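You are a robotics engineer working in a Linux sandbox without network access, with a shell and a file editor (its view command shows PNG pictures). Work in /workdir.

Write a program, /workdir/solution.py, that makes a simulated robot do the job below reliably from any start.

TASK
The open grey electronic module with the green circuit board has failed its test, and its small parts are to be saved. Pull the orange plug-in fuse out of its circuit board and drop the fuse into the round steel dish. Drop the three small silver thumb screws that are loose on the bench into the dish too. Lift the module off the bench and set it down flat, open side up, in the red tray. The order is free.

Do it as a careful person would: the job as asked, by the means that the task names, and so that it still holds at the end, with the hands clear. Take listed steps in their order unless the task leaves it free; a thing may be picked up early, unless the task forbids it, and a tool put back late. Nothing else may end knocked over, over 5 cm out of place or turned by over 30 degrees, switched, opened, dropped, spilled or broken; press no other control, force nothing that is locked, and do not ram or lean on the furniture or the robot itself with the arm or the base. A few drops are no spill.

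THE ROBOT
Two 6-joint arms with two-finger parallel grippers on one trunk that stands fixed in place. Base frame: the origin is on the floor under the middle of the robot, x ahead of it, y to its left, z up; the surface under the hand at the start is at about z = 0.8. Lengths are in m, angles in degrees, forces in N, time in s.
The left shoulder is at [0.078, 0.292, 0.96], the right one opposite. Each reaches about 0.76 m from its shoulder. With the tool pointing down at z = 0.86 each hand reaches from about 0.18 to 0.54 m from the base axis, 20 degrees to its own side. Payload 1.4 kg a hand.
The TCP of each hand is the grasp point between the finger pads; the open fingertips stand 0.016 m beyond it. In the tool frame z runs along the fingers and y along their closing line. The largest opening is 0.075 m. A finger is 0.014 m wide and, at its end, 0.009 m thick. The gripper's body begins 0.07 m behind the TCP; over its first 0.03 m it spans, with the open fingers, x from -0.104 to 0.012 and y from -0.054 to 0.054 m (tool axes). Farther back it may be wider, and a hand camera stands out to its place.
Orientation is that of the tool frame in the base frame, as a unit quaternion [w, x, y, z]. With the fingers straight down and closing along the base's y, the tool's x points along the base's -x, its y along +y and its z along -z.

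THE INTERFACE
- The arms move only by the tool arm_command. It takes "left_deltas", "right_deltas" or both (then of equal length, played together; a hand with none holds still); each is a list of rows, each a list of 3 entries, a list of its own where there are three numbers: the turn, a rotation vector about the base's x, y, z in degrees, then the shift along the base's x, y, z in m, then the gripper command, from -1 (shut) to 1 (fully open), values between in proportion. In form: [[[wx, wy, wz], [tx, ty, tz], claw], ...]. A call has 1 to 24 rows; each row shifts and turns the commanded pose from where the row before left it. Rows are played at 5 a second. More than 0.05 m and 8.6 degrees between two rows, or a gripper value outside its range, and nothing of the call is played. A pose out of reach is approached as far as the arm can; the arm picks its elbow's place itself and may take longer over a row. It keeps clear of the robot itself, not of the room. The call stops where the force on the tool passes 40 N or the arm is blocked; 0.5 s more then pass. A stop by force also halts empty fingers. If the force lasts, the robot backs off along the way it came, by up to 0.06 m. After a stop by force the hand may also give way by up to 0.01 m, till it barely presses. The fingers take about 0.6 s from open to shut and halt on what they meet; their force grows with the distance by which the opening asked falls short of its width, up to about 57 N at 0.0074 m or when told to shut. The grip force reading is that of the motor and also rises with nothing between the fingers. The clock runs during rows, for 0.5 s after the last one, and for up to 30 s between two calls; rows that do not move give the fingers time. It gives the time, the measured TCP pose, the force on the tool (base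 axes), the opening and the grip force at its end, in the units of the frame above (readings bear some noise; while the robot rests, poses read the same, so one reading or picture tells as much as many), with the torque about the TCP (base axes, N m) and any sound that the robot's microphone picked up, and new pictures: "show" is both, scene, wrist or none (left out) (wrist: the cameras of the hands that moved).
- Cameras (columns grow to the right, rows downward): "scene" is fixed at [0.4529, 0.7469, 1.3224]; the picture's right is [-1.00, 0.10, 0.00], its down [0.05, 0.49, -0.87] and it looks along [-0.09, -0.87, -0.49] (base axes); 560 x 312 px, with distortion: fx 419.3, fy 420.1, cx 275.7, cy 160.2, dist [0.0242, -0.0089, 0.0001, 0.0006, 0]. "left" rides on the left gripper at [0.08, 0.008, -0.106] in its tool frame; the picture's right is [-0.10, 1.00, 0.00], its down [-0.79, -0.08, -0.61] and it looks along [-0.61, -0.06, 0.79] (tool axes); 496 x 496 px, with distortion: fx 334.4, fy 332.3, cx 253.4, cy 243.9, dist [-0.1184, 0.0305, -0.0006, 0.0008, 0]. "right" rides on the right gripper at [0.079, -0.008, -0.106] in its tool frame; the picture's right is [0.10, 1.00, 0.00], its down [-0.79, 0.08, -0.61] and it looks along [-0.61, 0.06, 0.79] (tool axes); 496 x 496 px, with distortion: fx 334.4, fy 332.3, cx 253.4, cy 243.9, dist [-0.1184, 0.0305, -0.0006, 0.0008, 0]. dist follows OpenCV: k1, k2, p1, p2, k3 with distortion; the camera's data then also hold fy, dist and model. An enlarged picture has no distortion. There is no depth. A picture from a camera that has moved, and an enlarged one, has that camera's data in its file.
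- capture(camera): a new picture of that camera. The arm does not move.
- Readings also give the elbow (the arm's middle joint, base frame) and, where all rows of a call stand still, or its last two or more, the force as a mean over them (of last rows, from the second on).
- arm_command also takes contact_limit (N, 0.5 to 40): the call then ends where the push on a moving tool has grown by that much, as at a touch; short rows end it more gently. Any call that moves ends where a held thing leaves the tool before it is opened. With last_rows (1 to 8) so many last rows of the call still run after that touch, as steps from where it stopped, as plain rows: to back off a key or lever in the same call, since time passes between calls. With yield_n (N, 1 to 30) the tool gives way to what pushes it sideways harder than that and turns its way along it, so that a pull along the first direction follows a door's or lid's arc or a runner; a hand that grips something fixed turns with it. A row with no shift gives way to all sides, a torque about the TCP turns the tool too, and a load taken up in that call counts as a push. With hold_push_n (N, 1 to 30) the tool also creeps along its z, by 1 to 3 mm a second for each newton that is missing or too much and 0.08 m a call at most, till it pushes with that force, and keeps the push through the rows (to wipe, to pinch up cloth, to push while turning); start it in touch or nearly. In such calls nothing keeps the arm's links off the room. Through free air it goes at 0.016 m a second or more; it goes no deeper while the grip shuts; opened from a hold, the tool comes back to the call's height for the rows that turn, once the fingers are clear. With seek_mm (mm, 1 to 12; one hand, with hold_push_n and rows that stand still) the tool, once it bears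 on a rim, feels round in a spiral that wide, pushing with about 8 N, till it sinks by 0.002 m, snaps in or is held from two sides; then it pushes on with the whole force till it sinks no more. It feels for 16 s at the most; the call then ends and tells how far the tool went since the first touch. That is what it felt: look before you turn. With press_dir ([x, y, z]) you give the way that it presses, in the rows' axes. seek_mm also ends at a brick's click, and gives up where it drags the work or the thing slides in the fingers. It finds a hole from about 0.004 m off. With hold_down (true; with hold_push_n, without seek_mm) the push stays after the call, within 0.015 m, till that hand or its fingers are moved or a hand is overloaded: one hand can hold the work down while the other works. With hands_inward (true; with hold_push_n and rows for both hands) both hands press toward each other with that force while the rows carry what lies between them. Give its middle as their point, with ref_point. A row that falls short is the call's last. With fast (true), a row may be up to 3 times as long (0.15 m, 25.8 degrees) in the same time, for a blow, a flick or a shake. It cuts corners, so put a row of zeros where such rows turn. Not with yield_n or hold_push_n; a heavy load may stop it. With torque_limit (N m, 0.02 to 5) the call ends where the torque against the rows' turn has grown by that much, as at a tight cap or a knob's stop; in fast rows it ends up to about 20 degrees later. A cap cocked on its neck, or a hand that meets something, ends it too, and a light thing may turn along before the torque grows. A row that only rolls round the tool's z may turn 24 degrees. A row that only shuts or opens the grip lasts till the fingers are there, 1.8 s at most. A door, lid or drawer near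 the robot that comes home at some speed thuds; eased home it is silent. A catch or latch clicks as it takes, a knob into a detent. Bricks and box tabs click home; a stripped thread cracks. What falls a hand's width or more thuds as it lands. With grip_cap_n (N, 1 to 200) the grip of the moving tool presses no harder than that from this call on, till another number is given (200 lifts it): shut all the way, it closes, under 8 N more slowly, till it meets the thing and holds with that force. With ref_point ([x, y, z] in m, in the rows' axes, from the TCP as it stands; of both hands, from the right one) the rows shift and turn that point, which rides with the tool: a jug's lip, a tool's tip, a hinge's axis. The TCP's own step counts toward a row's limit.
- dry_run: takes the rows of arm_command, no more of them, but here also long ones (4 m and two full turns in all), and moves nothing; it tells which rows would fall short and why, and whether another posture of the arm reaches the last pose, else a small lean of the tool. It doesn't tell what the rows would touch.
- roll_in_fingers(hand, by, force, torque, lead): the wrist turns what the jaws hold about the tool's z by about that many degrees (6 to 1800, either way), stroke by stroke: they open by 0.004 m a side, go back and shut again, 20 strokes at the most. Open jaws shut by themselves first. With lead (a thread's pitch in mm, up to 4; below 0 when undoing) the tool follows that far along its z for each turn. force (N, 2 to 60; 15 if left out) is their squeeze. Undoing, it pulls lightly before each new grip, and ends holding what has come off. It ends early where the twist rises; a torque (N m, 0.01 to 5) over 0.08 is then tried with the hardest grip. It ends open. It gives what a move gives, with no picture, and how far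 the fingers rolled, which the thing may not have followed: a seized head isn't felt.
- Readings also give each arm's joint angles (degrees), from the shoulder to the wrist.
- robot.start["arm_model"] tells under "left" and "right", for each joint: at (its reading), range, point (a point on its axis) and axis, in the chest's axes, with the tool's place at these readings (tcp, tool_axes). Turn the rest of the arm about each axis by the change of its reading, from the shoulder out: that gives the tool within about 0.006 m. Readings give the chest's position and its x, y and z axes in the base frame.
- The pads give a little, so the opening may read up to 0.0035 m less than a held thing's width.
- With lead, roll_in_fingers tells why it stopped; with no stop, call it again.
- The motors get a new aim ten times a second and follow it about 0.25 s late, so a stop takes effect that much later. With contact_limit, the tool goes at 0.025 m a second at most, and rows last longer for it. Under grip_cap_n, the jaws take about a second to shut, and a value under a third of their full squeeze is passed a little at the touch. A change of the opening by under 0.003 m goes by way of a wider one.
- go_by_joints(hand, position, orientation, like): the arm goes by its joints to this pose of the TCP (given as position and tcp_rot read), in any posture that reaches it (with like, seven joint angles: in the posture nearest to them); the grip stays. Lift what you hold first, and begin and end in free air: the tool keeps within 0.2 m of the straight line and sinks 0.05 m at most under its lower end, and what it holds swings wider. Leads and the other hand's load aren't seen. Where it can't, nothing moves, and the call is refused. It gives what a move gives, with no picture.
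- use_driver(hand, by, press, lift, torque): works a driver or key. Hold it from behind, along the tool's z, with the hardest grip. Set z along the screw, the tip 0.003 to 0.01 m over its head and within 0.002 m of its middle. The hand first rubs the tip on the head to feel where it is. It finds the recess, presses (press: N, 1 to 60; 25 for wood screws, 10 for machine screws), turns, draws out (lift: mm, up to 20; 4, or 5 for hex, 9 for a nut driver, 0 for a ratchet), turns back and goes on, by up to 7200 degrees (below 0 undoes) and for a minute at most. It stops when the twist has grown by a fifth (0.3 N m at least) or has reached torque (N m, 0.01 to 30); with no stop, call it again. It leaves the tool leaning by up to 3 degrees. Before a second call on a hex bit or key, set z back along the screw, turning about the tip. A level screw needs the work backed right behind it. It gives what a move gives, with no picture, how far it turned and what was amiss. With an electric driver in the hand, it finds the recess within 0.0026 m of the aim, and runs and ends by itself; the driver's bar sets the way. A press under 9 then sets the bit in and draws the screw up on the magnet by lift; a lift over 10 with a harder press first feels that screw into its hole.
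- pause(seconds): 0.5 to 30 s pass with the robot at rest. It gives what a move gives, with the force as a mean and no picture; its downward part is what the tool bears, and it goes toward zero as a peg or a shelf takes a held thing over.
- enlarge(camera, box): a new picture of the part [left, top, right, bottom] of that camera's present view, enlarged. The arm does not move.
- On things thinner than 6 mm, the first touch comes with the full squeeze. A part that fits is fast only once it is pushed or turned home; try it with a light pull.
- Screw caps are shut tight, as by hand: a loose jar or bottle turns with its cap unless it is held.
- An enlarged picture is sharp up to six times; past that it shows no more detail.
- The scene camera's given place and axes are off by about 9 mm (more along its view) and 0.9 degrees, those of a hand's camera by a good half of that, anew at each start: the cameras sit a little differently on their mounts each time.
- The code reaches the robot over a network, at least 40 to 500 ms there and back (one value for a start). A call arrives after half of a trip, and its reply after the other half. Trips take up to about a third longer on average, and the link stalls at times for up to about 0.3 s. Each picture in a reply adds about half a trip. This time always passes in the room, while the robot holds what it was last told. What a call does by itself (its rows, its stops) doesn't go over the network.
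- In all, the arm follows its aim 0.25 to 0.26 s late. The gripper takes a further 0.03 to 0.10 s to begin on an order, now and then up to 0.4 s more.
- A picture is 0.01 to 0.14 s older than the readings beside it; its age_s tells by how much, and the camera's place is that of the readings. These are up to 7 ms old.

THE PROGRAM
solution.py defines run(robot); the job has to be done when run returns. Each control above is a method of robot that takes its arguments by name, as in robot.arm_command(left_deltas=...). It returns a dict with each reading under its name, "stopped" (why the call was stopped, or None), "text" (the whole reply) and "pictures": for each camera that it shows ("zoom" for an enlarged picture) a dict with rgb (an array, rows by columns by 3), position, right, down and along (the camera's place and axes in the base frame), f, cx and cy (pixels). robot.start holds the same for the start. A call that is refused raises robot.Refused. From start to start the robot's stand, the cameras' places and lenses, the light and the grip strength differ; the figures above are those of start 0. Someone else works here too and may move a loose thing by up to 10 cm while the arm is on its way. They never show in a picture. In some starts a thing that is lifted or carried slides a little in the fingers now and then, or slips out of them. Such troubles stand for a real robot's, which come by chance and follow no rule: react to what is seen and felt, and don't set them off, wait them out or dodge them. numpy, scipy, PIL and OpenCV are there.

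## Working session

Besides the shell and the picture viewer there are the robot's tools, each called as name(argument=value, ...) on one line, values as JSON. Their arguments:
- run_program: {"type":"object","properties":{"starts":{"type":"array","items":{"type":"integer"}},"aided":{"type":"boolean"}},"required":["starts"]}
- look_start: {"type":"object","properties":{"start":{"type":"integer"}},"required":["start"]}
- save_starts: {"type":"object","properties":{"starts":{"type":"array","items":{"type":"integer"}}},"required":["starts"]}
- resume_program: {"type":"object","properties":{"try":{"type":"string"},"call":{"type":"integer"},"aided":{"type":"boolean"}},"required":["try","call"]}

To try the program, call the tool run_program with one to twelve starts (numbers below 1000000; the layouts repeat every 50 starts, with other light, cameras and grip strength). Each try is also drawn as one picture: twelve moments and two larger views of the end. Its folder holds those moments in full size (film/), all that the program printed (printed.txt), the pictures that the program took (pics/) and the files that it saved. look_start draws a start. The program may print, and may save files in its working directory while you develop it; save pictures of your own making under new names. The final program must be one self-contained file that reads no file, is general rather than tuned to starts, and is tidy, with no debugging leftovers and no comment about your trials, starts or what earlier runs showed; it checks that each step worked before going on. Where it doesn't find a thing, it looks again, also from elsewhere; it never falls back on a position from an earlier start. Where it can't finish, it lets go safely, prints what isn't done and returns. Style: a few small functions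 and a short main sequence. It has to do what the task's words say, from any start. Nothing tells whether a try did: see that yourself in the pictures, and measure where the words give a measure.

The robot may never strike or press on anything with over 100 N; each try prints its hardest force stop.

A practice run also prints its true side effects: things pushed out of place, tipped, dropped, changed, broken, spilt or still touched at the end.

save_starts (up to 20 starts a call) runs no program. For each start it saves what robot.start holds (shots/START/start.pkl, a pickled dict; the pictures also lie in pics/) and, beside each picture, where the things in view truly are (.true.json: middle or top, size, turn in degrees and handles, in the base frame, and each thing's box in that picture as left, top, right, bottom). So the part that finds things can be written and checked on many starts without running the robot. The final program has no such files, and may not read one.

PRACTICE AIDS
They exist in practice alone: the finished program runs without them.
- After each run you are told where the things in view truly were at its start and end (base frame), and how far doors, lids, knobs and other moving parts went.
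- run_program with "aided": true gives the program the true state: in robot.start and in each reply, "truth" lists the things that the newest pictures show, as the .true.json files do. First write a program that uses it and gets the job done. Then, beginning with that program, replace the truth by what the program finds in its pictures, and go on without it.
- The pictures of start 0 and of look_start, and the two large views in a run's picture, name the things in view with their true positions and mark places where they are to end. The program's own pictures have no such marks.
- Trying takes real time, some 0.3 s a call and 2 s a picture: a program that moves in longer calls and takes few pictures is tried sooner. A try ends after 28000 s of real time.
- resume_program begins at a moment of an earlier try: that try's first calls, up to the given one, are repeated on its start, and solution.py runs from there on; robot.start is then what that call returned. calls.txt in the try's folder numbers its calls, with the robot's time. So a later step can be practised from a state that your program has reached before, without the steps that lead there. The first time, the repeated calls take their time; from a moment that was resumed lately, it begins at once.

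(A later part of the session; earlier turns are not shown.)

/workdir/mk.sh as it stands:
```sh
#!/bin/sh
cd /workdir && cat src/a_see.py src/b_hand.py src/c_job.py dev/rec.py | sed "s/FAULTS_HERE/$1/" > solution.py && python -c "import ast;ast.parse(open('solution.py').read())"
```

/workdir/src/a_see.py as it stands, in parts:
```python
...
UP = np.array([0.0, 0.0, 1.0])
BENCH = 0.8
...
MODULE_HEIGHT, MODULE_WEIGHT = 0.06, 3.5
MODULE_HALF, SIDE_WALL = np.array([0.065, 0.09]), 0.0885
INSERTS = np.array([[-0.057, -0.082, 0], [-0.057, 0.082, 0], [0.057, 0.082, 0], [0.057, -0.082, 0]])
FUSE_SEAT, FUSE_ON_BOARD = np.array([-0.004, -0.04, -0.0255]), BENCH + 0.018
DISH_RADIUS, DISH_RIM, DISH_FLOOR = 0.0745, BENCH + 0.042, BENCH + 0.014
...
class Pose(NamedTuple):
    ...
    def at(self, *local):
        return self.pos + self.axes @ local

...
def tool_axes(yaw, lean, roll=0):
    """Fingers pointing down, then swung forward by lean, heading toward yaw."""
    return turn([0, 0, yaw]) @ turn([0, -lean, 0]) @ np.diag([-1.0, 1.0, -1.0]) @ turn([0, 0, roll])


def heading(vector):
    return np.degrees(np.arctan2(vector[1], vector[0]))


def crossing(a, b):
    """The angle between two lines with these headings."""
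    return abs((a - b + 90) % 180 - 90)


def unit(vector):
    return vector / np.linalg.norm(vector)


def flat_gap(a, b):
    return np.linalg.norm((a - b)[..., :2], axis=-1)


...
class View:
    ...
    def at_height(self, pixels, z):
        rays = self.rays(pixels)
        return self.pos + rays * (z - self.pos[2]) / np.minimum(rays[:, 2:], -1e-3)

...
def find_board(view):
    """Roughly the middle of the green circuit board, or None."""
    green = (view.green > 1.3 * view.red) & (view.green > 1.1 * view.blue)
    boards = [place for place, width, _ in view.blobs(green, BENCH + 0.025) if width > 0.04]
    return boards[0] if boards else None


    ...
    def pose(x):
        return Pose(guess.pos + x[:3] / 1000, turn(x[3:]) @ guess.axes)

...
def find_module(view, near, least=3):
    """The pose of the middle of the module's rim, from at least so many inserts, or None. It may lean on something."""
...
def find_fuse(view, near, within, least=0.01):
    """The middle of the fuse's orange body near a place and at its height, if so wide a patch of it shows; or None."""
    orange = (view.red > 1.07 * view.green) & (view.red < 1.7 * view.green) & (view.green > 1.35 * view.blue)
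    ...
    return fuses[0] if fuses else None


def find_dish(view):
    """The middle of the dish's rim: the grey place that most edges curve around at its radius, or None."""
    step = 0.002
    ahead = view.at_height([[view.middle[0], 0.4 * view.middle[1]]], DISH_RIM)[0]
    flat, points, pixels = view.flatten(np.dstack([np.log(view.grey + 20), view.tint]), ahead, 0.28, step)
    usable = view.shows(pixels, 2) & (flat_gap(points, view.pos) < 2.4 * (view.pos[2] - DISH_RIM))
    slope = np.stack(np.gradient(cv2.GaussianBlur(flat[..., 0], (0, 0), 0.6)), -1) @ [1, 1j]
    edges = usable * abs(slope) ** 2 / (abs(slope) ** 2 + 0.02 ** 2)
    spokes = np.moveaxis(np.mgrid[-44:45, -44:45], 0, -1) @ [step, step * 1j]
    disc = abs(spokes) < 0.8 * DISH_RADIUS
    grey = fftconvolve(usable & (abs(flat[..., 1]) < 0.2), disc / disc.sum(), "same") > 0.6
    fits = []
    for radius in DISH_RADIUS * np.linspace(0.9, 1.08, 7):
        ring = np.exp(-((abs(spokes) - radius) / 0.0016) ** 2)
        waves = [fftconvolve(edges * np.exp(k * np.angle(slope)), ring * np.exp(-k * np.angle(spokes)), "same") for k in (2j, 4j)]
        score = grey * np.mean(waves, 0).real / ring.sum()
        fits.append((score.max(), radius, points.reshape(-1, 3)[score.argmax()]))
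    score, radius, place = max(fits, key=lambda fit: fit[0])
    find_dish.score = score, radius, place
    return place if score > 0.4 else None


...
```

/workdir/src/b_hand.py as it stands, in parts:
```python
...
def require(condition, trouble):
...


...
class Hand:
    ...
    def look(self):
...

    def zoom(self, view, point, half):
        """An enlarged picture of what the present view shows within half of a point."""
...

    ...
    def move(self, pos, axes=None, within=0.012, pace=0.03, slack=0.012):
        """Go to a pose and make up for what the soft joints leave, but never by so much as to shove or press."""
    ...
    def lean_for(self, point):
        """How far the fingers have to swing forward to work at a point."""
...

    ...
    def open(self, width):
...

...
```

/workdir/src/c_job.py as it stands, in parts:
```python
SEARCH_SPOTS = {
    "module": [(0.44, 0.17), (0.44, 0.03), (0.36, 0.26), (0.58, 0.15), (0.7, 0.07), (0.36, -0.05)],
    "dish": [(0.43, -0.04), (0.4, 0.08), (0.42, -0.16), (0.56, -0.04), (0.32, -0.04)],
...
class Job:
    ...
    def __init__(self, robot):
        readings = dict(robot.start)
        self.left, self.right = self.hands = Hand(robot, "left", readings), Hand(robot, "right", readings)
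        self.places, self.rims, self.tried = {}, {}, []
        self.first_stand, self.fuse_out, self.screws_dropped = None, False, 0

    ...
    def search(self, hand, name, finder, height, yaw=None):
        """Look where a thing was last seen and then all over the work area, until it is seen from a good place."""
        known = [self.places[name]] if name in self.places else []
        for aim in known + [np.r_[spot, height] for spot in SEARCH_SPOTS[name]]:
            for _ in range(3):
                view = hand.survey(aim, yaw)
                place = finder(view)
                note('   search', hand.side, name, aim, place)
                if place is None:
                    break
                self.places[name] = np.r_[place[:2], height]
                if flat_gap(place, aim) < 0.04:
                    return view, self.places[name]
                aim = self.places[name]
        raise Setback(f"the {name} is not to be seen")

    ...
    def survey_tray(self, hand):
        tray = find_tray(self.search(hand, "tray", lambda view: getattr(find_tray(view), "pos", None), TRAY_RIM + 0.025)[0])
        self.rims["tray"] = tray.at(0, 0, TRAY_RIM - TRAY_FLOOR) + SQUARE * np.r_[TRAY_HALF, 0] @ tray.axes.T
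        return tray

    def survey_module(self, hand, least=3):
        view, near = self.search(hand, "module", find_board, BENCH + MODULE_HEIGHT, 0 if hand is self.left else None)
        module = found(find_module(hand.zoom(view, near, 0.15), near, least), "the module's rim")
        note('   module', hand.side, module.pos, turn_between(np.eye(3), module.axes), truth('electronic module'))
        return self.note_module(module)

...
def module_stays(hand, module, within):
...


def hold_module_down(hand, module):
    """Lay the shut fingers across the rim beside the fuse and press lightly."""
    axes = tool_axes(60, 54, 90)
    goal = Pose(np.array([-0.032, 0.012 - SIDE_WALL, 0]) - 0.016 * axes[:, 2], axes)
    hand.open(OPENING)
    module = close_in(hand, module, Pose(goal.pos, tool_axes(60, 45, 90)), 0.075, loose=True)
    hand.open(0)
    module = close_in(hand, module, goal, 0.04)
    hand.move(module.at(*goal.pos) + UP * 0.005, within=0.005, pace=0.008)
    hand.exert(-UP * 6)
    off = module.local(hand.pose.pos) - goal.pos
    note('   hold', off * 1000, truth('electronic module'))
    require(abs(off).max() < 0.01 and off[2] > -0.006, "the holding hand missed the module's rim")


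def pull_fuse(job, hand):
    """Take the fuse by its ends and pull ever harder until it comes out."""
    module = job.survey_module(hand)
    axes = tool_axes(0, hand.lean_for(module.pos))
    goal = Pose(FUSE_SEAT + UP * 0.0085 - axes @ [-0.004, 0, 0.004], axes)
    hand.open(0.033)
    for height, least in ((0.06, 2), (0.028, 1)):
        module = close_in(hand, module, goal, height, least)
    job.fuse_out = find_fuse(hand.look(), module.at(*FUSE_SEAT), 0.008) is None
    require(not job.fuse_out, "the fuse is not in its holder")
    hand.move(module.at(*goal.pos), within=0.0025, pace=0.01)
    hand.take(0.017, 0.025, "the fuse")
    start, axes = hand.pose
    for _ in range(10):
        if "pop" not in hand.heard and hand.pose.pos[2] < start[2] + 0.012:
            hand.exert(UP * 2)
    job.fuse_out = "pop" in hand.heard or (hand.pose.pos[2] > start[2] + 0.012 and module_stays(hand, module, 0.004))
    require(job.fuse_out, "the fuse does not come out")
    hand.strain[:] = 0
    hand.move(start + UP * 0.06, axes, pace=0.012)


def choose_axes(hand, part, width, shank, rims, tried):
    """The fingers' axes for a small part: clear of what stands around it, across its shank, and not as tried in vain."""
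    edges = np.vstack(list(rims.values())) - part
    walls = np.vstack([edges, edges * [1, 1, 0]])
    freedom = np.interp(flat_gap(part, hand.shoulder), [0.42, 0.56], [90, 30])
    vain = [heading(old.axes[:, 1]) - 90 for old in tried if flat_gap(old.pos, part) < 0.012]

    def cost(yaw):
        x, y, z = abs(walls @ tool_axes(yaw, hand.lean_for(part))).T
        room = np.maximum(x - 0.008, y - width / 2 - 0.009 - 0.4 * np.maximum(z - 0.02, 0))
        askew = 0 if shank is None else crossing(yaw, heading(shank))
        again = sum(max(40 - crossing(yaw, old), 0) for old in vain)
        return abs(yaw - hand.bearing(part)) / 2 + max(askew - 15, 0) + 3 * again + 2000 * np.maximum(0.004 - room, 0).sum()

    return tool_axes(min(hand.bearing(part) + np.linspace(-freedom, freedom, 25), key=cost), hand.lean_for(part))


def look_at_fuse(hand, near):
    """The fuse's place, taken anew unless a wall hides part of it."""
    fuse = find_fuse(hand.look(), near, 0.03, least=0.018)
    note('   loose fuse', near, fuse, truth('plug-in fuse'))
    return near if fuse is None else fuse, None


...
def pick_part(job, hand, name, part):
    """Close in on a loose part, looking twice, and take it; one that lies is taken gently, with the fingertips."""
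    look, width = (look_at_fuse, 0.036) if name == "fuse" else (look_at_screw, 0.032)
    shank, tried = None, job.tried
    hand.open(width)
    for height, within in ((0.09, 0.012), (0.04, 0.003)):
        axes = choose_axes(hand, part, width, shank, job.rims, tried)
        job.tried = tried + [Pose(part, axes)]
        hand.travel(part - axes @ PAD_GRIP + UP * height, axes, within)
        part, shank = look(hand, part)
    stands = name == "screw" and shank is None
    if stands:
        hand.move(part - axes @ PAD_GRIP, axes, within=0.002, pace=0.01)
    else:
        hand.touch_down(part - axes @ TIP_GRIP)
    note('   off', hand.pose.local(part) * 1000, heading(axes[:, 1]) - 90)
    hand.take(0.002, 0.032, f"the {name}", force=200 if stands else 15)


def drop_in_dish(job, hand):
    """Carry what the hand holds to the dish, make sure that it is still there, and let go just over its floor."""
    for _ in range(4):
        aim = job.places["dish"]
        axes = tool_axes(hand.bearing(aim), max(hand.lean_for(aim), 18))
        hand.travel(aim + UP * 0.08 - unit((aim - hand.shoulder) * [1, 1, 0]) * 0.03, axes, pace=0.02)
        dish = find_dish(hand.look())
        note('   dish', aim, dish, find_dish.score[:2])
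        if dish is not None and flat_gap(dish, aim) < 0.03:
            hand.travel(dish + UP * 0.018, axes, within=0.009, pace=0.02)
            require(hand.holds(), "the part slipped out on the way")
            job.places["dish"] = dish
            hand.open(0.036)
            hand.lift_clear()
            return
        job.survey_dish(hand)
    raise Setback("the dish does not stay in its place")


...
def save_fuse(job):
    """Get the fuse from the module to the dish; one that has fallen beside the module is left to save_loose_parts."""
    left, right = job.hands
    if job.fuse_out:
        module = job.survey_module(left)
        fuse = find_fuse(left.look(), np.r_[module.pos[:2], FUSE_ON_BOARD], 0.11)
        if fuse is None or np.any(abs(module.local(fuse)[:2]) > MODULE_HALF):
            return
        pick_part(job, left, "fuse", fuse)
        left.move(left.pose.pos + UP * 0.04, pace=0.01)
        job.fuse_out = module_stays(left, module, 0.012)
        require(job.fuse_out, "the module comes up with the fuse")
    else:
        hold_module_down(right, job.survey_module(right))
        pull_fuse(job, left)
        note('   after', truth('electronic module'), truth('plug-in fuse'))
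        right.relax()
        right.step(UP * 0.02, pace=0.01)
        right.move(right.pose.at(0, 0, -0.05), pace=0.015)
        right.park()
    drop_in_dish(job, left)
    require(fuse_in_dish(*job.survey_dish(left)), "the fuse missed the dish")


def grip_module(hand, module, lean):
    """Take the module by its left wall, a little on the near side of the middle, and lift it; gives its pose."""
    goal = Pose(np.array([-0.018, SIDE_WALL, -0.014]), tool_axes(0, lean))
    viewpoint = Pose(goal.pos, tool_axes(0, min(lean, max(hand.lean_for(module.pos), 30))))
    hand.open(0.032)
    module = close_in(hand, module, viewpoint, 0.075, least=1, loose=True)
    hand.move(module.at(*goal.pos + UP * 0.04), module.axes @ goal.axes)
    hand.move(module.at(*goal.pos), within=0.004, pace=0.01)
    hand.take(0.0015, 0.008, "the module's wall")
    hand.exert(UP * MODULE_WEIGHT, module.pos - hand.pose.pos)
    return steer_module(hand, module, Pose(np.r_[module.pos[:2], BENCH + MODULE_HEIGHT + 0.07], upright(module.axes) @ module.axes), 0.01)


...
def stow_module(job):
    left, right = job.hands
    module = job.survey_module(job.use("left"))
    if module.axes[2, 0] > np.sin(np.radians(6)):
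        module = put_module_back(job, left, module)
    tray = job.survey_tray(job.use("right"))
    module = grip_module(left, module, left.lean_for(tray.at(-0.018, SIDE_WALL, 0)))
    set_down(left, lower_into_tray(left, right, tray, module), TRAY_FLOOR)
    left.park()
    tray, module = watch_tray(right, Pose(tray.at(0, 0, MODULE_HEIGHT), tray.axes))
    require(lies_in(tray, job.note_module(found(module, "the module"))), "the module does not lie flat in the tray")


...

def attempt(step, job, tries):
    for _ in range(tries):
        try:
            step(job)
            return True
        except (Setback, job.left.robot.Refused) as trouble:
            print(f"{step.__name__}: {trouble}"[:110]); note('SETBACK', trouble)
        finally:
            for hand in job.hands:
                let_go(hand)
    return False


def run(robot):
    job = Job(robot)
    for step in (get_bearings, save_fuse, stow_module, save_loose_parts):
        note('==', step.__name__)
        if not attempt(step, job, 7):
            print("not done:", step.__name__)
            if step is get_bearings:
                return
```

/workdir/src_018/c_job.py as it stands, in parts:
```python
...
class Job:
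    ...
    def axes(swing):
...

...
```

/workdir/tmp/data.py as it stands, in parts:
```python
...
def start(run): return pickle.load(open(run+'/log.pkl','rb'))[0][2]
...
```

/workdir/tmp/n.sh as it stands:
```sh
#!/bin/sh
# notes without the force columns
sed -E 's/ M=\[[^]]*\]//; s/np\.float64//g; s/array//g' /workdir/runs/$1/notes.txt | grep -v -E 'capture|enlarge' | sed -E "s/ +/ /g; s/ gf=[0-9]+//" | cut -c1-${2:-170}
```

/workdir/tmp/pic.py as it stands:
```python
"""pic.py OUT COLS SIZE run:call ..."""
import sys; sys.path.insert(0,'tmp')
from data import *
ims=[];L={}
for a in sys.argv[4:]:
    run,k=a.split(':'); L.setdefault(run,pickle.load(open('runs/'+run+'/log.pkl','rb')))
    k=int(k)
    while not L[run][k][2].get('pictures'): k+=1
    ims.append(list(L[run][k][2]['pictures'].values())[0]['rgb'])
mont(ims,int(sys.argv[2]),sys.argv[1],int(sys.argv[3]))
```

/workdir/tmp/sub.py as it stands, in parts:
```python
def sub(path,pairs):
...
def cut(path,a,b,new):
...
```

```bash
cd /workdir && sh tmp/n.sh 019_start33 150 | sed -n '/FAULT fuse/,/== stow/p' | sed -n 9,26p;  sh tmp/n.sh 019_start35 150 | sed -n '/FAULT fuse/,/== stow/p' | sed -n 10,26p; sh tmp/n.sh 019_start32 150 | sed -n '/== stow/,/SETBACK/p'; grep -n 'capture left' runs/019_start33/notes.txt | sed -n 8,12p
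```

```text
 #64 t=100 L d=[0.0, 0.0, 0.0] p=[348.5, 161.3, 1033.9] rv=[-2.0, -17.1, 0.2] F=[-3.3, 3.1, -3.0] op=36.0 
 #65 t=104 L d=[38.0, -55.0, -123.0] p=[388.0, 109.4, 914.8] rv=[-9.9, -9.1, -89.6] F=[-1.5, 1.3, 1.2] op=36.0 
 #66 t=106 L d=[-3.0, -3.0, -7.0] p=[387.3, 106.2, 908.1] rv=[-11.1, -9.8, -90.0] F=[1.1, -0.2, 2.8] op=36.0 
 loose fuse [0.389 0.1028 0.818 ] [0.3791 0.1005 0.818 ] [([0.382, 0.099, 0.815], -1.0, 90)]
 #68 t=107 L d=[-11.0, -2.0, -50.0] p=[375.4, 101.3, 860.6] rv=[-11.9, -10.6, -98.5] F=[1.2, 0.1, 2.6] op=36.0 
 #69 t=109 L d=[1.0, 2.0, -2.0] p=[376.3, 102.3, 860.1] rv=[-12.0, -10.7, -98.7] F=[-3.6, 2.0, 5.2] op=36.0 
 loose fuse [0.3791 0.1005 0.818 ] [0.3806 0.1026 0.818 ] [([0.382, 0.099, 0.815], -1.0, 90)]
 #71 t=111 L d=[1.0, 5.0, -10.0] p=[376.9, 102.8, 859.6] rv=[-12.8, -11.1, -98.7] F=[2.1, -1.1, 9.6] op=36.0 
 off [ 9.5356 -0.0422 43.627 ] -99.50884670093359
 #72 t=114 L d=[0.0, 0.0, 0.0] p=[383.9, 101.6, 859.0] rv=[-11.8, -12.8, -99.2] F=[-0.1, -0.1, 7.2] op=0.8 
SETBACK the fingers did not shut on the fuse
 #73 t=116 L d=[0.0, 0.0, 0.0] p=[383.3, 102.3, 858.4] rv=[-12.2, -12.7, -99.2] F=[-0.7, 0.2, 6.2] op=32.4 
 #74 t=117 L d=[0.0, 0.0, 54.0] p=[373.1, 108.6, 887.2] rv=[-13.6, -8.4, -98.8] F=[0.3, -0.1, -2.5] op=32.4 
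 #75 t=118 L d=[10.0, -6.0, 25.0] p=[384.9, 102.8, 914.1] rv=[-11.5, -12.9, -99.2] F=[-1.4, 1.0, -2.7] op=32.4 
 #76 t=122 L d=[-109.0, 242.0, 83.0] p=[277.8, 343.0, 998.8] rv=[0.7, -16.4, -0.3] F=[0.8, -0.1, -2.7] op=32.4 
 #77 t=125 L d=[72.0, -181.0, 31.0] p=[347.5, 162.8, 1033.8] rv=[-1.4, -16.7, 0.8] F=[-5.2, 4.0, -4.8] op=32.4 
 search left module [0.4065 0.1696 0.86 ] [0.3983 0.1825 0.825 ]
 module left [0.4098 0.1678 0.8602] [-0.0831 0.2765 3.2726] [([0.391, 0.166, 0.83], -88.0, 0)]
 #63 t=105 L d=[51.0, -53.0, -123.0] p=[435.0, 158.8, 911.0] rv=[-6.2, -8.6, -88.6] F=[-2.0, 1.5, 0.6] op=36.1 
 #64 t=106 L d=[1.0, -1.0, -5.0] p=[433.9, 154.6, 903.8] rv=[-10.2, -6.8, -89.9] F=[-5.6, 1.3, -0.2] op=36.1 
 loose fuse [0.4347 0.1504 0.818 ] [0.4291 0.1463 0.818 ] [([0.43, 0.154, 0.824], 88.0, 180)]
 #66 t=108 L d=[-3.0, -1.0, -48.0] p=[434.1, 154.9, 860.4] rv=[-11.4, -6.0, -104.7] F=[-1.9, 1.2, 2.1] op=36.0 
 #67 t=110 L d=[-3.0, -1.0, -4.0] p=[433.7, 154.4, 860.0] rv=[-11.4, -6.1, -105.2] F=[-0.3, 0.6, 3.2] op=36.0 
 #68 t=111 L d=[-3.0, -1.0, -3.0] p=[433.7, 154.6, 859.9] rv=[-11.7, -6.2, -105.1] F=[0.3, -0.6, 5.4] op=36.0 
 #69 t=112 L d=[-3.0, -1.0, -3.0] p=[433.4, 154.0, 859.5] rv=[-11.7, -6.5, -105.3] F=[-1.3, 1.2, 5.7] op=36.0 
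 #70 t=114 L d=[-2.0, -1.0, -3.0] p=[433.5, 153.7, 859.4] rv=[-11.6, -6.6, -105.3] F=[2.1, 0.1, 8.3] op=36.0 
 #71 t=115 L d=[-3.0, -0.0, -3.0] p=[433.3, 153.7, 859.2] rv=[-11.9, -6.6, -105.3] F=[-1.6, 0.9, 8.1] op=36.0 
 #72 t=116 L d=[-2.0, -0.0, -3.0] p=[433.2, 153.6, 859.1] rv=[-11.9, -6.6, -105.3] F=[-1.4, 3.2, 8.0] op=36.0 
 #73 t=118 L d=[11.0, 2.0, 13.0] p=[433.8, 155.9, 861.2] rv=[-13.3, -4.6, -105.2] F=[-4.6, 1.9, 3.4] op=36.2 
 loose fuse [0.4291 0.1463 0.818 ] [0.4255 0.1463 0.818 ] [([0.43, 0.154, 0.824], 88.0, 180)]
 #75 t=120 L d=[-6.0, -1.0, -10.0] p=[433.5, 153.8, 860.1] rv=[-12.6, -5.6, -105.5] F=[1.8, -0.1, 9.7] op=35.8 
 off [ 4.063 -5.5743 46.8838] -105.10795446821834
 #76 t=123 L d=[0.0, 0.0, 0.0] p=[441.0, 150.1, 858.9] rv=[-11.7, -7.8, -105.6] F=[-0.6, 1.8, 6.8] op=0.6 
SETBACK the fingers did not shut on the fuse
 #77 t=124 L d=[0.0, 0.0, 0.0] p=[436.4, 149.5, 858.9] rv=[-13.0, -7.2, -105.4] F=[0.1, 0.3, 8.0] op=32.1 
== stow_module
 #192 t=314 L d=[150.0, -208.0, 34.0] p=[427.1, 130.3, 1049.1] rv=[-0.7, -26.7, 0.5] F=[-3.2, 2.8, -3.6] op=31.9 
 search left module [0.5406 0.1381 0.86 ] [0.5408 0.1544 0.825 ]
 module left [0.5449 0.1409 0.8616] [ 0.0802 0.0727 -17.5058] [([0.525, 0.145, 0.83], -108.0, 0)]
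 #195 t=318 L d=[-150.0, 209.0, -48.0] p=[279.8, 340.0, 1000.2] rv=[-1.2, -17.9, 0.5] F=[2.5, 0.7, 1.7] op=31.9 
 #196 t=322 R d=[212.0, 304.0, 61.0] p=[484.0, -41.9, 1079.4] rv=[13.2, -36.7, 28.3] F=[-6.0, -3.4, -4.1] op=0.2 
 search right tray [0.68 0.07 0.865] [0.7562 0.0603 0.803 ]
 #198 t=324 R d=[14.0, -16.0, 6.0] p=[495.4, -57.2, 1079.8] rv=[12.5, -37.3, 26.3] F=[-2.5, -0.7, -2.0] op=0.2 
 search right tray [0.7562 0.0603 0.865 ] [0.7604 0.0564 0.803 ]
 #200 t=325 L d=[0.0, 0.0, 0.0] p=[279.5, 339.8, 1000.0] rv=[-1.2, -17.8, 0.5] F=[2.5, 0.6, 1.1] op=31.9 
 #201 t=329 L d=[274.0, -107.0, -78.0] p=[551.8, 235.2, 925.0] rv=[-5.0, -33.2, -15.6] F=[-6.8, 0.2, -0.6] op=31.9 
 track 2 0.6 [0.543 0.1383 0.8612] [ 0. 0. -18.5]
 #203 t=332 L d=[-0.0, -9.0, -35.0] p=[554.0, 223.2, 882.3] rv=[-9.0, -56.0, -17.1] F=[3.4, -1.4, -0.6] op=31.9 
 #204 t=333 L d=[-6.0, 4.0, 12.0] p=[548.5, 226.8, 895.6] rv=[-9.6, -57.4, -16.7] F=[4.3, -1.8, -0.7] op=31.9 
 #205 t=335 L d=[-1.0, 0.0, -41.0] p=[547.0, 227.4, 865.4] rv=[-9.6, -58.3, -16.5] F=[0.3, -1.3, 1.9] op=31.9 
 #206 t=336 L d=[0.0, -0.0, -11.0] p=[546.4, 226.6, 852.4] rv=[-9.7, -57.4, -16.6] F=[-2.8, 0.6, 1.3] op=31.9 
 #207 t=338 L d=[0.0, 0.0, 0.0] p=[546.4, 227.0, 852.2] rv=[-9.6, -57.3, -16.6] F=[-4.4, -0.4, 1.1] op=14.2 
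SETBACK the fingers did not shut on the module's wall
92:  #61 capture left 
96:  #63 capture left 
100:  #67 capture left 
104:  #70 capture left 
115:  #78 capture left 
```

```bash
cd /workdir && python tmp/pic.py tmp/a.png 3 496 019_start33:70 019_start35:74 019_start32:202; cp solution.py /tmp/sol_keep.py; cat > solution.py <<'E'
import cv2
def run(robot):
    r = robot.enlarge(camera="scene", box=[200,150,400,312])
    cv2.imwrite('side.png', r['pictures']['zoom']['rgb'][...,::-1])
E
```

```text
(no output)
```

resume_program(try="019_start33", call=71)

```text
start 33: the program ran to its end; ended at 107 s after 1 calls; force stops 0; side effects: module is still touched; picture: runs/020_start33/film.png
truly, at the start (base frame, m): electronic module middle [0.388, 0.17, 0.83], turned -90.0 degrees; plug-in fuse middle [0.396, 0.13, 0.828], turned -90.0 degrees; steel parts dish middle [0.38, -0.04, 0.821], turned -90.0 degrees; lid thumb screw middle [0.33, -0.17, 0.813], turned -90.0 degrees; lid thumb screw middle [0.41, -0.18, 0.813], turned -90.0 degrees; lid thumb screw middle [0.49, -0.16, 0.813], turned -90.0 degrees; reject tray middle [0.63, 0.07, 0.82], turned -90.0 degrees; ink pad middle [0.81, -0.215, 0.808], turned -90.0 degrees
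truly, at the end (base frame, m): electronic module middle [0.388, 0.169, 0.83], turned -90.0 degrees; plug-in fuse middle [0.379, 0.101, 0.815], turned -101.0 degrees; steel parts dish middle [0.38, -0.04, 0.821], turned -90.0 degrees; lid thumb screw middle [0.33, -0.17, 0.813], turned -90.0 degrees; lid thumb screw middle [0.41, -0.18, 0.813], turned -90.0 degrees; lid thumb screw middle [0.49, -0.16, 0.813], turned -90.0 degrees; reject tray middle [0.63, 0.07, 0.82], turned -90.0 degrees; red nest clamp middle [0.61, -0.579, 1.022], turned to 95.0 degrees (shut -2.0, open 95.0)
truly, parts that move: red nest clamp turns from -2 (shut) to 95 (open) degrees: 95 at the start, 95 to 95 on the way, 95 at the end
```

View /workdir/tmp/a.png

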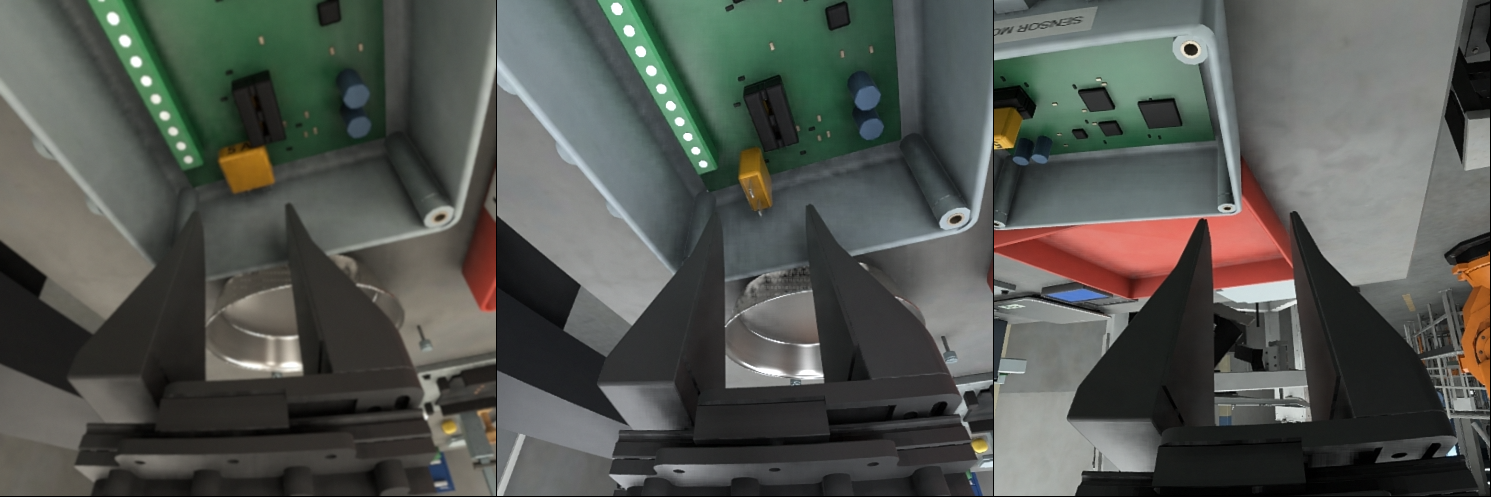

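View /workdir/runs/020_start33/side.png

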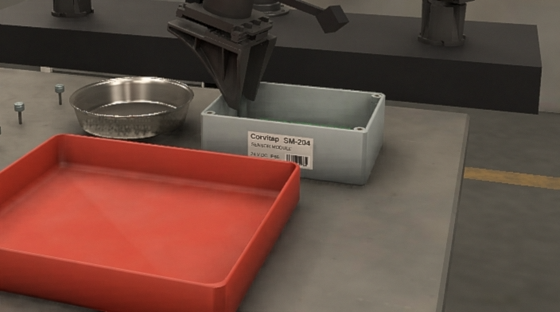

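```bash
cd /workdir && python - <<'E'
import sys; sys.path.insert(0,'tmp')
from data import *
from scipy.spatial.transform import Rotation
out=[]
for run in sorted(glob.glob('runs/01[5-9]_*')):
    log=pickle.load(open(run+'/log.pkl','rb')); prev=None
    for name,kw,r in log:
        if 'left_deltas' in kw:
            c=kw['left_deltas'][0][2]
            if c==-1 and prev is not None and abs(prev-(2*.032/.075-1))<1e-6 and r['left_position'][2]>0.835:
                R=Rotation.from_quat(r['left_tcp_rot'],scalar_first=True).as_matrix()
                out.append((round(np.degrees(np.arccos(-R[2,2]))),round(r['left_opening']*1000,1)))
            prev=c
print(sorted(out))
m=log[0][2]['arm_model']['left']; print(m['range'],m['at'])
E
cp runs/020_start33/film/* tmp/ 2>/dev/null; ls runs/020_start33/ runs/020_start33/film
```

```text
[(27, 4.0), (28, 4.0), (34, 3.7), (35, 3.7), (35, 3.8), (35, 3.9), (36, 3.7), (36, 3.7), (36, 4.0), (38, 3.7), (38, 3.7), (41, 3.9), (42, 3.9), (43, 3.7), (43, 3.8), (45, 3.9), (45, 3.9), (48, 3.6), (48, 3.8), (48, 3.8), (49, 3.6), (49, 3.9), (49, 4.0), (49, 4.0), (49, 4.0), (50, 3.8), (51, 3.9), (52, 3.8), (52, 4.0), (54, 3.6), (54, 3.7), (54, 3.7), (55, 3.8), (55, 3.8), (55, 3.9), (55, 4.0), (56, 3.6), (56, 3.7), (56, 3.8), (56, 3.8), (56, 3.9), (56, 3.9), (57, 3.8), (57, 14.2), (58, 3.8), (58, 4.0), (58, 7.3), (58, 14.2), (58, 14.2), (58, 14.2)]
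[[-148.0, 173.0], [-88.0, 118.0], [0.0, 0.0], [2.0, 175.0], [-88.0, 88.0], [2.0, 178.0], [-118.0, 118.0]] [-38.0, 4.42, 0.0, 88.43, 86.69, 90.67, -37.76]
runs/020_start33/:
calls.txt
film
film.png
pics
printed.txt
side.png
solution.py

runs/020_start33/film:
00_0s.png
01_12s.png
02_21s.png
03_34s.png
04_46s.png
05_53s.png
06_63s.png
07_68s.png
08_80s.png
09_93s.png
10_99s.png
11_107s.png
```

```bash
cd /workdir && cp /tmp/sol_keep.py solution.py; sh tmp/n.sh 019_start35 150 | sed -n '/FAULT module/,/== save_loose/p' | grep search | head -14;  sed -n '/FAULT module/,$p' runs/019_start35/notes.txt | grep capture | head -6; python - <<'E'
import sys; sys.path.insert(0,'tmp')
from data import *
log=pickle.load(open('runs/019_start35/log.pkl','rb'))
print([t for t in log[-1][2].get('truth',[]) if 'module' in t['name']] or [[t for t in r.get('truth',[]) if 'module' in t['name']] for n,k,r in log[230:260] if r.get('truth')][-1])
E
```

```text
 search left module [0.4692 0.1885 0.86 ] None
 search left module [0.44 0.17 0.86] None
 search left module [0.44 0.03 0.86] None
 search left module [0.36 0.26 0.86] None
 search left module [0.58 0.15 0.86] None
 search left module [0.7 0.07 0.86] None
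 search left module [ 0.36 -0.05 0.86] None
 search left module [0.4692 0.1885 0.86 ] None
 search left module [0.44 0.17 0.86] None
 search left module [0.44 0.03 0.86] None
 search left module [0.36 0.26 0.86] None
 search left module [0.58 0.15 0.86] None
 search left module [0.7 0.07 0.86] None
 search left module [ 0.36 -0.05 0.86] None
  #211 capture left 
  #213 capture left 
  #215 capture left 
  #217 capture left 
  #219 capture left 
  #221 capture left 
[{'name': 'electronic module', 'centre': [0.623, 0.159, 0.855], 'size': [0.18, 0.154, 0.06], 'yaw': -90.0, 'tilt': 16, 'foot_top_z': [0.804, 0.905]}]
```

```bash
cd /workdir && python tmp/pic.py tmp/a.png 3 400 019_start35:211 019_start35:219 019_start35:221
```

```text
(no output)
```

View /workdir/tmp/a.png

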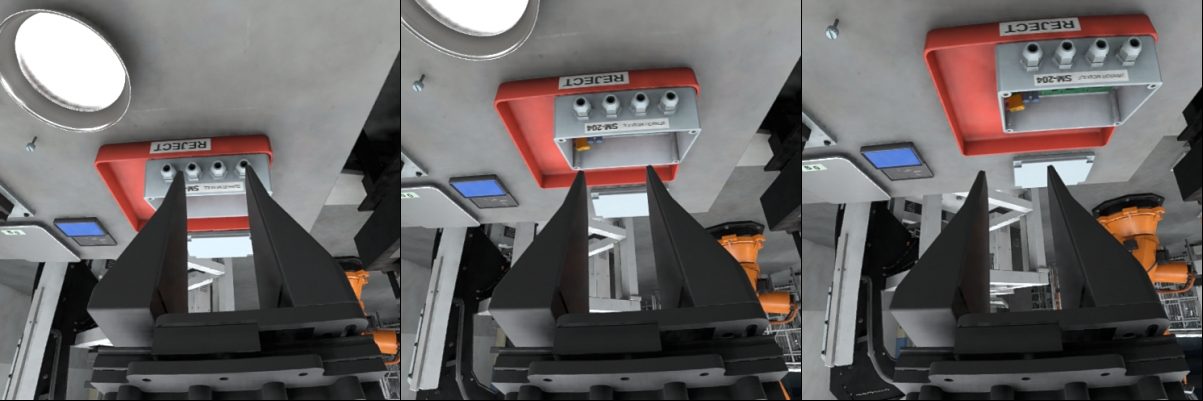

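```bash
cd /workdir && cat > tmp/e4.py <<'E'
import sys; sys.path.insert(0,'tmp')
from sub import *
A,B,C='src/a_see.py','src/b_hand.py','src/c_job.py'
sub(A,[
('''def find_dish(view):''','''def find_dish(view, near):'''),
('''    ahead = view.at_height([[view.middle[0], 0.4 * view.middle[1]]], DISH_RIM)[0]
''',''),
('''view.tint]), ahead, 0.28, step)''','''view.tint]), np.r_[near[:2], DISH_RIM], 0.28, step)'''),
('''MODULE_HALF, SIDE_WALL = np.array([0.065, 0.09]), 0.0885
''','''MODULE_HALF, WALL_GRIP = np.array([0.065, 0.09]), np.array([-0.014, 0.0885, -0.012])
'''),
('''def unit(vector):''','''def pitch(pose):
    """By how much the far side is raised."""
    return np.degrees(np.arcsin(pose.axes[2, 0]))


def unit(vector):'''),
])
sub(C,[
("place = finder(view)","place = finder(view, aim)"),
("lambda view: getattr(find_tray","lambda view, _: getattr(find_tray"),
('''        view, near = self.search(hand, "module", find_board, BENCH''','''        def finder(view, aim):
            board = find_board(view)
            return getattr(find_module(hand.zoom(view, aim, 0.15), aim, 4), "pos", None) if board is None else board

        view, near = self.search(hand, "module", finder, BENCH'''),
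("(0.58, 0.15), (0.7, 0.07), (0.36, -0.05)]","(0.6, 0.15), (0.68, 0.08), (0.6, 0.05), (0.36, -0.05)]"),
("dish = find_dish(hand.look())","dish = find_dish(hand.look(), aim)"),
("[-0.032, 0.012 - SIDE_WALL, 0]","[-0.032, -0.0765, 0]"),
('''    goal = Pose(np.array([-0.018, SIDE_WALL, -0.014]), tool_axes(0, lean))
    viewpoint = Pose(goal.pos, tool_axes(0, min(lean, max(hand.lean_for(module.pos), 30))))
''','''    goal = Pose(WALL_GRIP, tool_axes(0, lean))
    viewpoint = Pose(WALL_GRIP, tool_axes(0, min(lean, max(hand.lean_for(module.pos), 30) - pitch(module))))
'''),
("if module.axes[2, 0] > np.sin(np.radians(6)):","if pitch(module) > 6:"),
("tray.at(-0.018, SIDE_WALL, 0)","tray.at(*WALL_GRIP)"),
("self.first_stand, self.fuse_out,","self.first_stand, self.holder_empty,"),
('''    job.fuse_out = find_fuse(hand.look(), module.at(*FUSE_SEAT), 0.008) is None
    require(not job.fuse_out, "the fuse is not in its holder")''','''    job.holder_empty = find_fuse(hand.look(), module.at(*FUSE_SEAT), 0.008) is None
    require(not job.holder_empty, "the fuse is not in its holder")'''),
('''    job.fuse_out = "pop" in hand.heard or (hand.pose.pos[2] > start[2] + 0.012 and module_stays(hand, module, 0.004))
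    require(job.fuse_out, "the fuse does not come out")''','''    is_out = "pop" in hand.heard or (hand.pose.pos[2] > start[2] + 0.012 and module_stays(hand, module, 0.004))
    require(is_out, "the fuse does not come out")'''),
("    if job.fuse_out:\n","    if job.holder_empty:\n"),
('''        left.move(left.pose.pos + UP * 0.04, pace=0.01)
        job.fuse_out = module_stays(left, module, 0.012)
        require(job.fuse_out, "the module comes up with the fuse")''','''        left.move(left.pose.pos + UP * 0.04, pace=0.01)
        job.holder_empty = module_stays(left, module, 0.012)
        require(job.holder_empty, "the module comes up with the fuse")'''),
("(look_at_fuse, 0.036)","(look_at_fuse, 0.034)"),
('''    for step in (get_bearings, save_fuse, stow_module, save_loose_parts):''','''    for step, tries in ((get_bearings, 4), (save_fuse, 9), (stow_module, 6), (save_loose_parts, 5)):'''),
("attempt(step, job, 7)","attempt(step, job, tries)"),
])
cut(C,"def choose_axes(","def look_at_fuse(",'''def choose_axes(hand, part, width, shank, rims, tried):
    """The fingers' axes for a small part: clear of what stands around it, across its shank, and not as tried in vain."""
    edges = np.vstack(list(rims.values())) - part
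    walls = np.vstack([edges, edges * [1, 1, 0]])
    reach, bearing, lean = flat_gap(part, hand.shoulder), hand.bearing(part), hand.lean_for(part)
    vain = [heading(old.axes[:, 1]) - 90 for old in tried if flat_gap(old.pos, part) < 0.012]

    def cost(option):
        x, y, z = (walls @ tool_axes(*option)).T
        back = np.maximum(-z, 0)
        room = np.max([x - 0.009, -x - 0.009 - 0.6 * back, abs(y) - width / 2 - 0.009 - 0.4 * np.maximum(back - 0.02, 0)], 0)
        askew = 0 if shank is None else max(crossing(option[0], heading(shank)) - 15, 0)
        again = sum(max(40 - crossing(option[0], old), 0) for old in vain)
        return abs(option - [bearing, lean]).sum() / 2 + askew + 3 * again + 2000 * np.maximum(0.004 - room, 0).sum()

    yaws = bearing + np.linspace(-1, 1, 31) * np.interp(reach, [0.42, 0.56], [105, 30])
    return tool_axes(*min(np.array(list(itertools.product(yaws, [lean, 0 if reach < 0.44 else lean]))), key=cost))


''')
E
python tmp/e4.py; grep -n 'SIDE_WALL\|fuse_out' src/*.py; ./mk.sh "fuse=(0.03,0.13,1), module=(0.15,0.28,1), screw=(0.12,0.24,1)"
```

```text
(no output)
```

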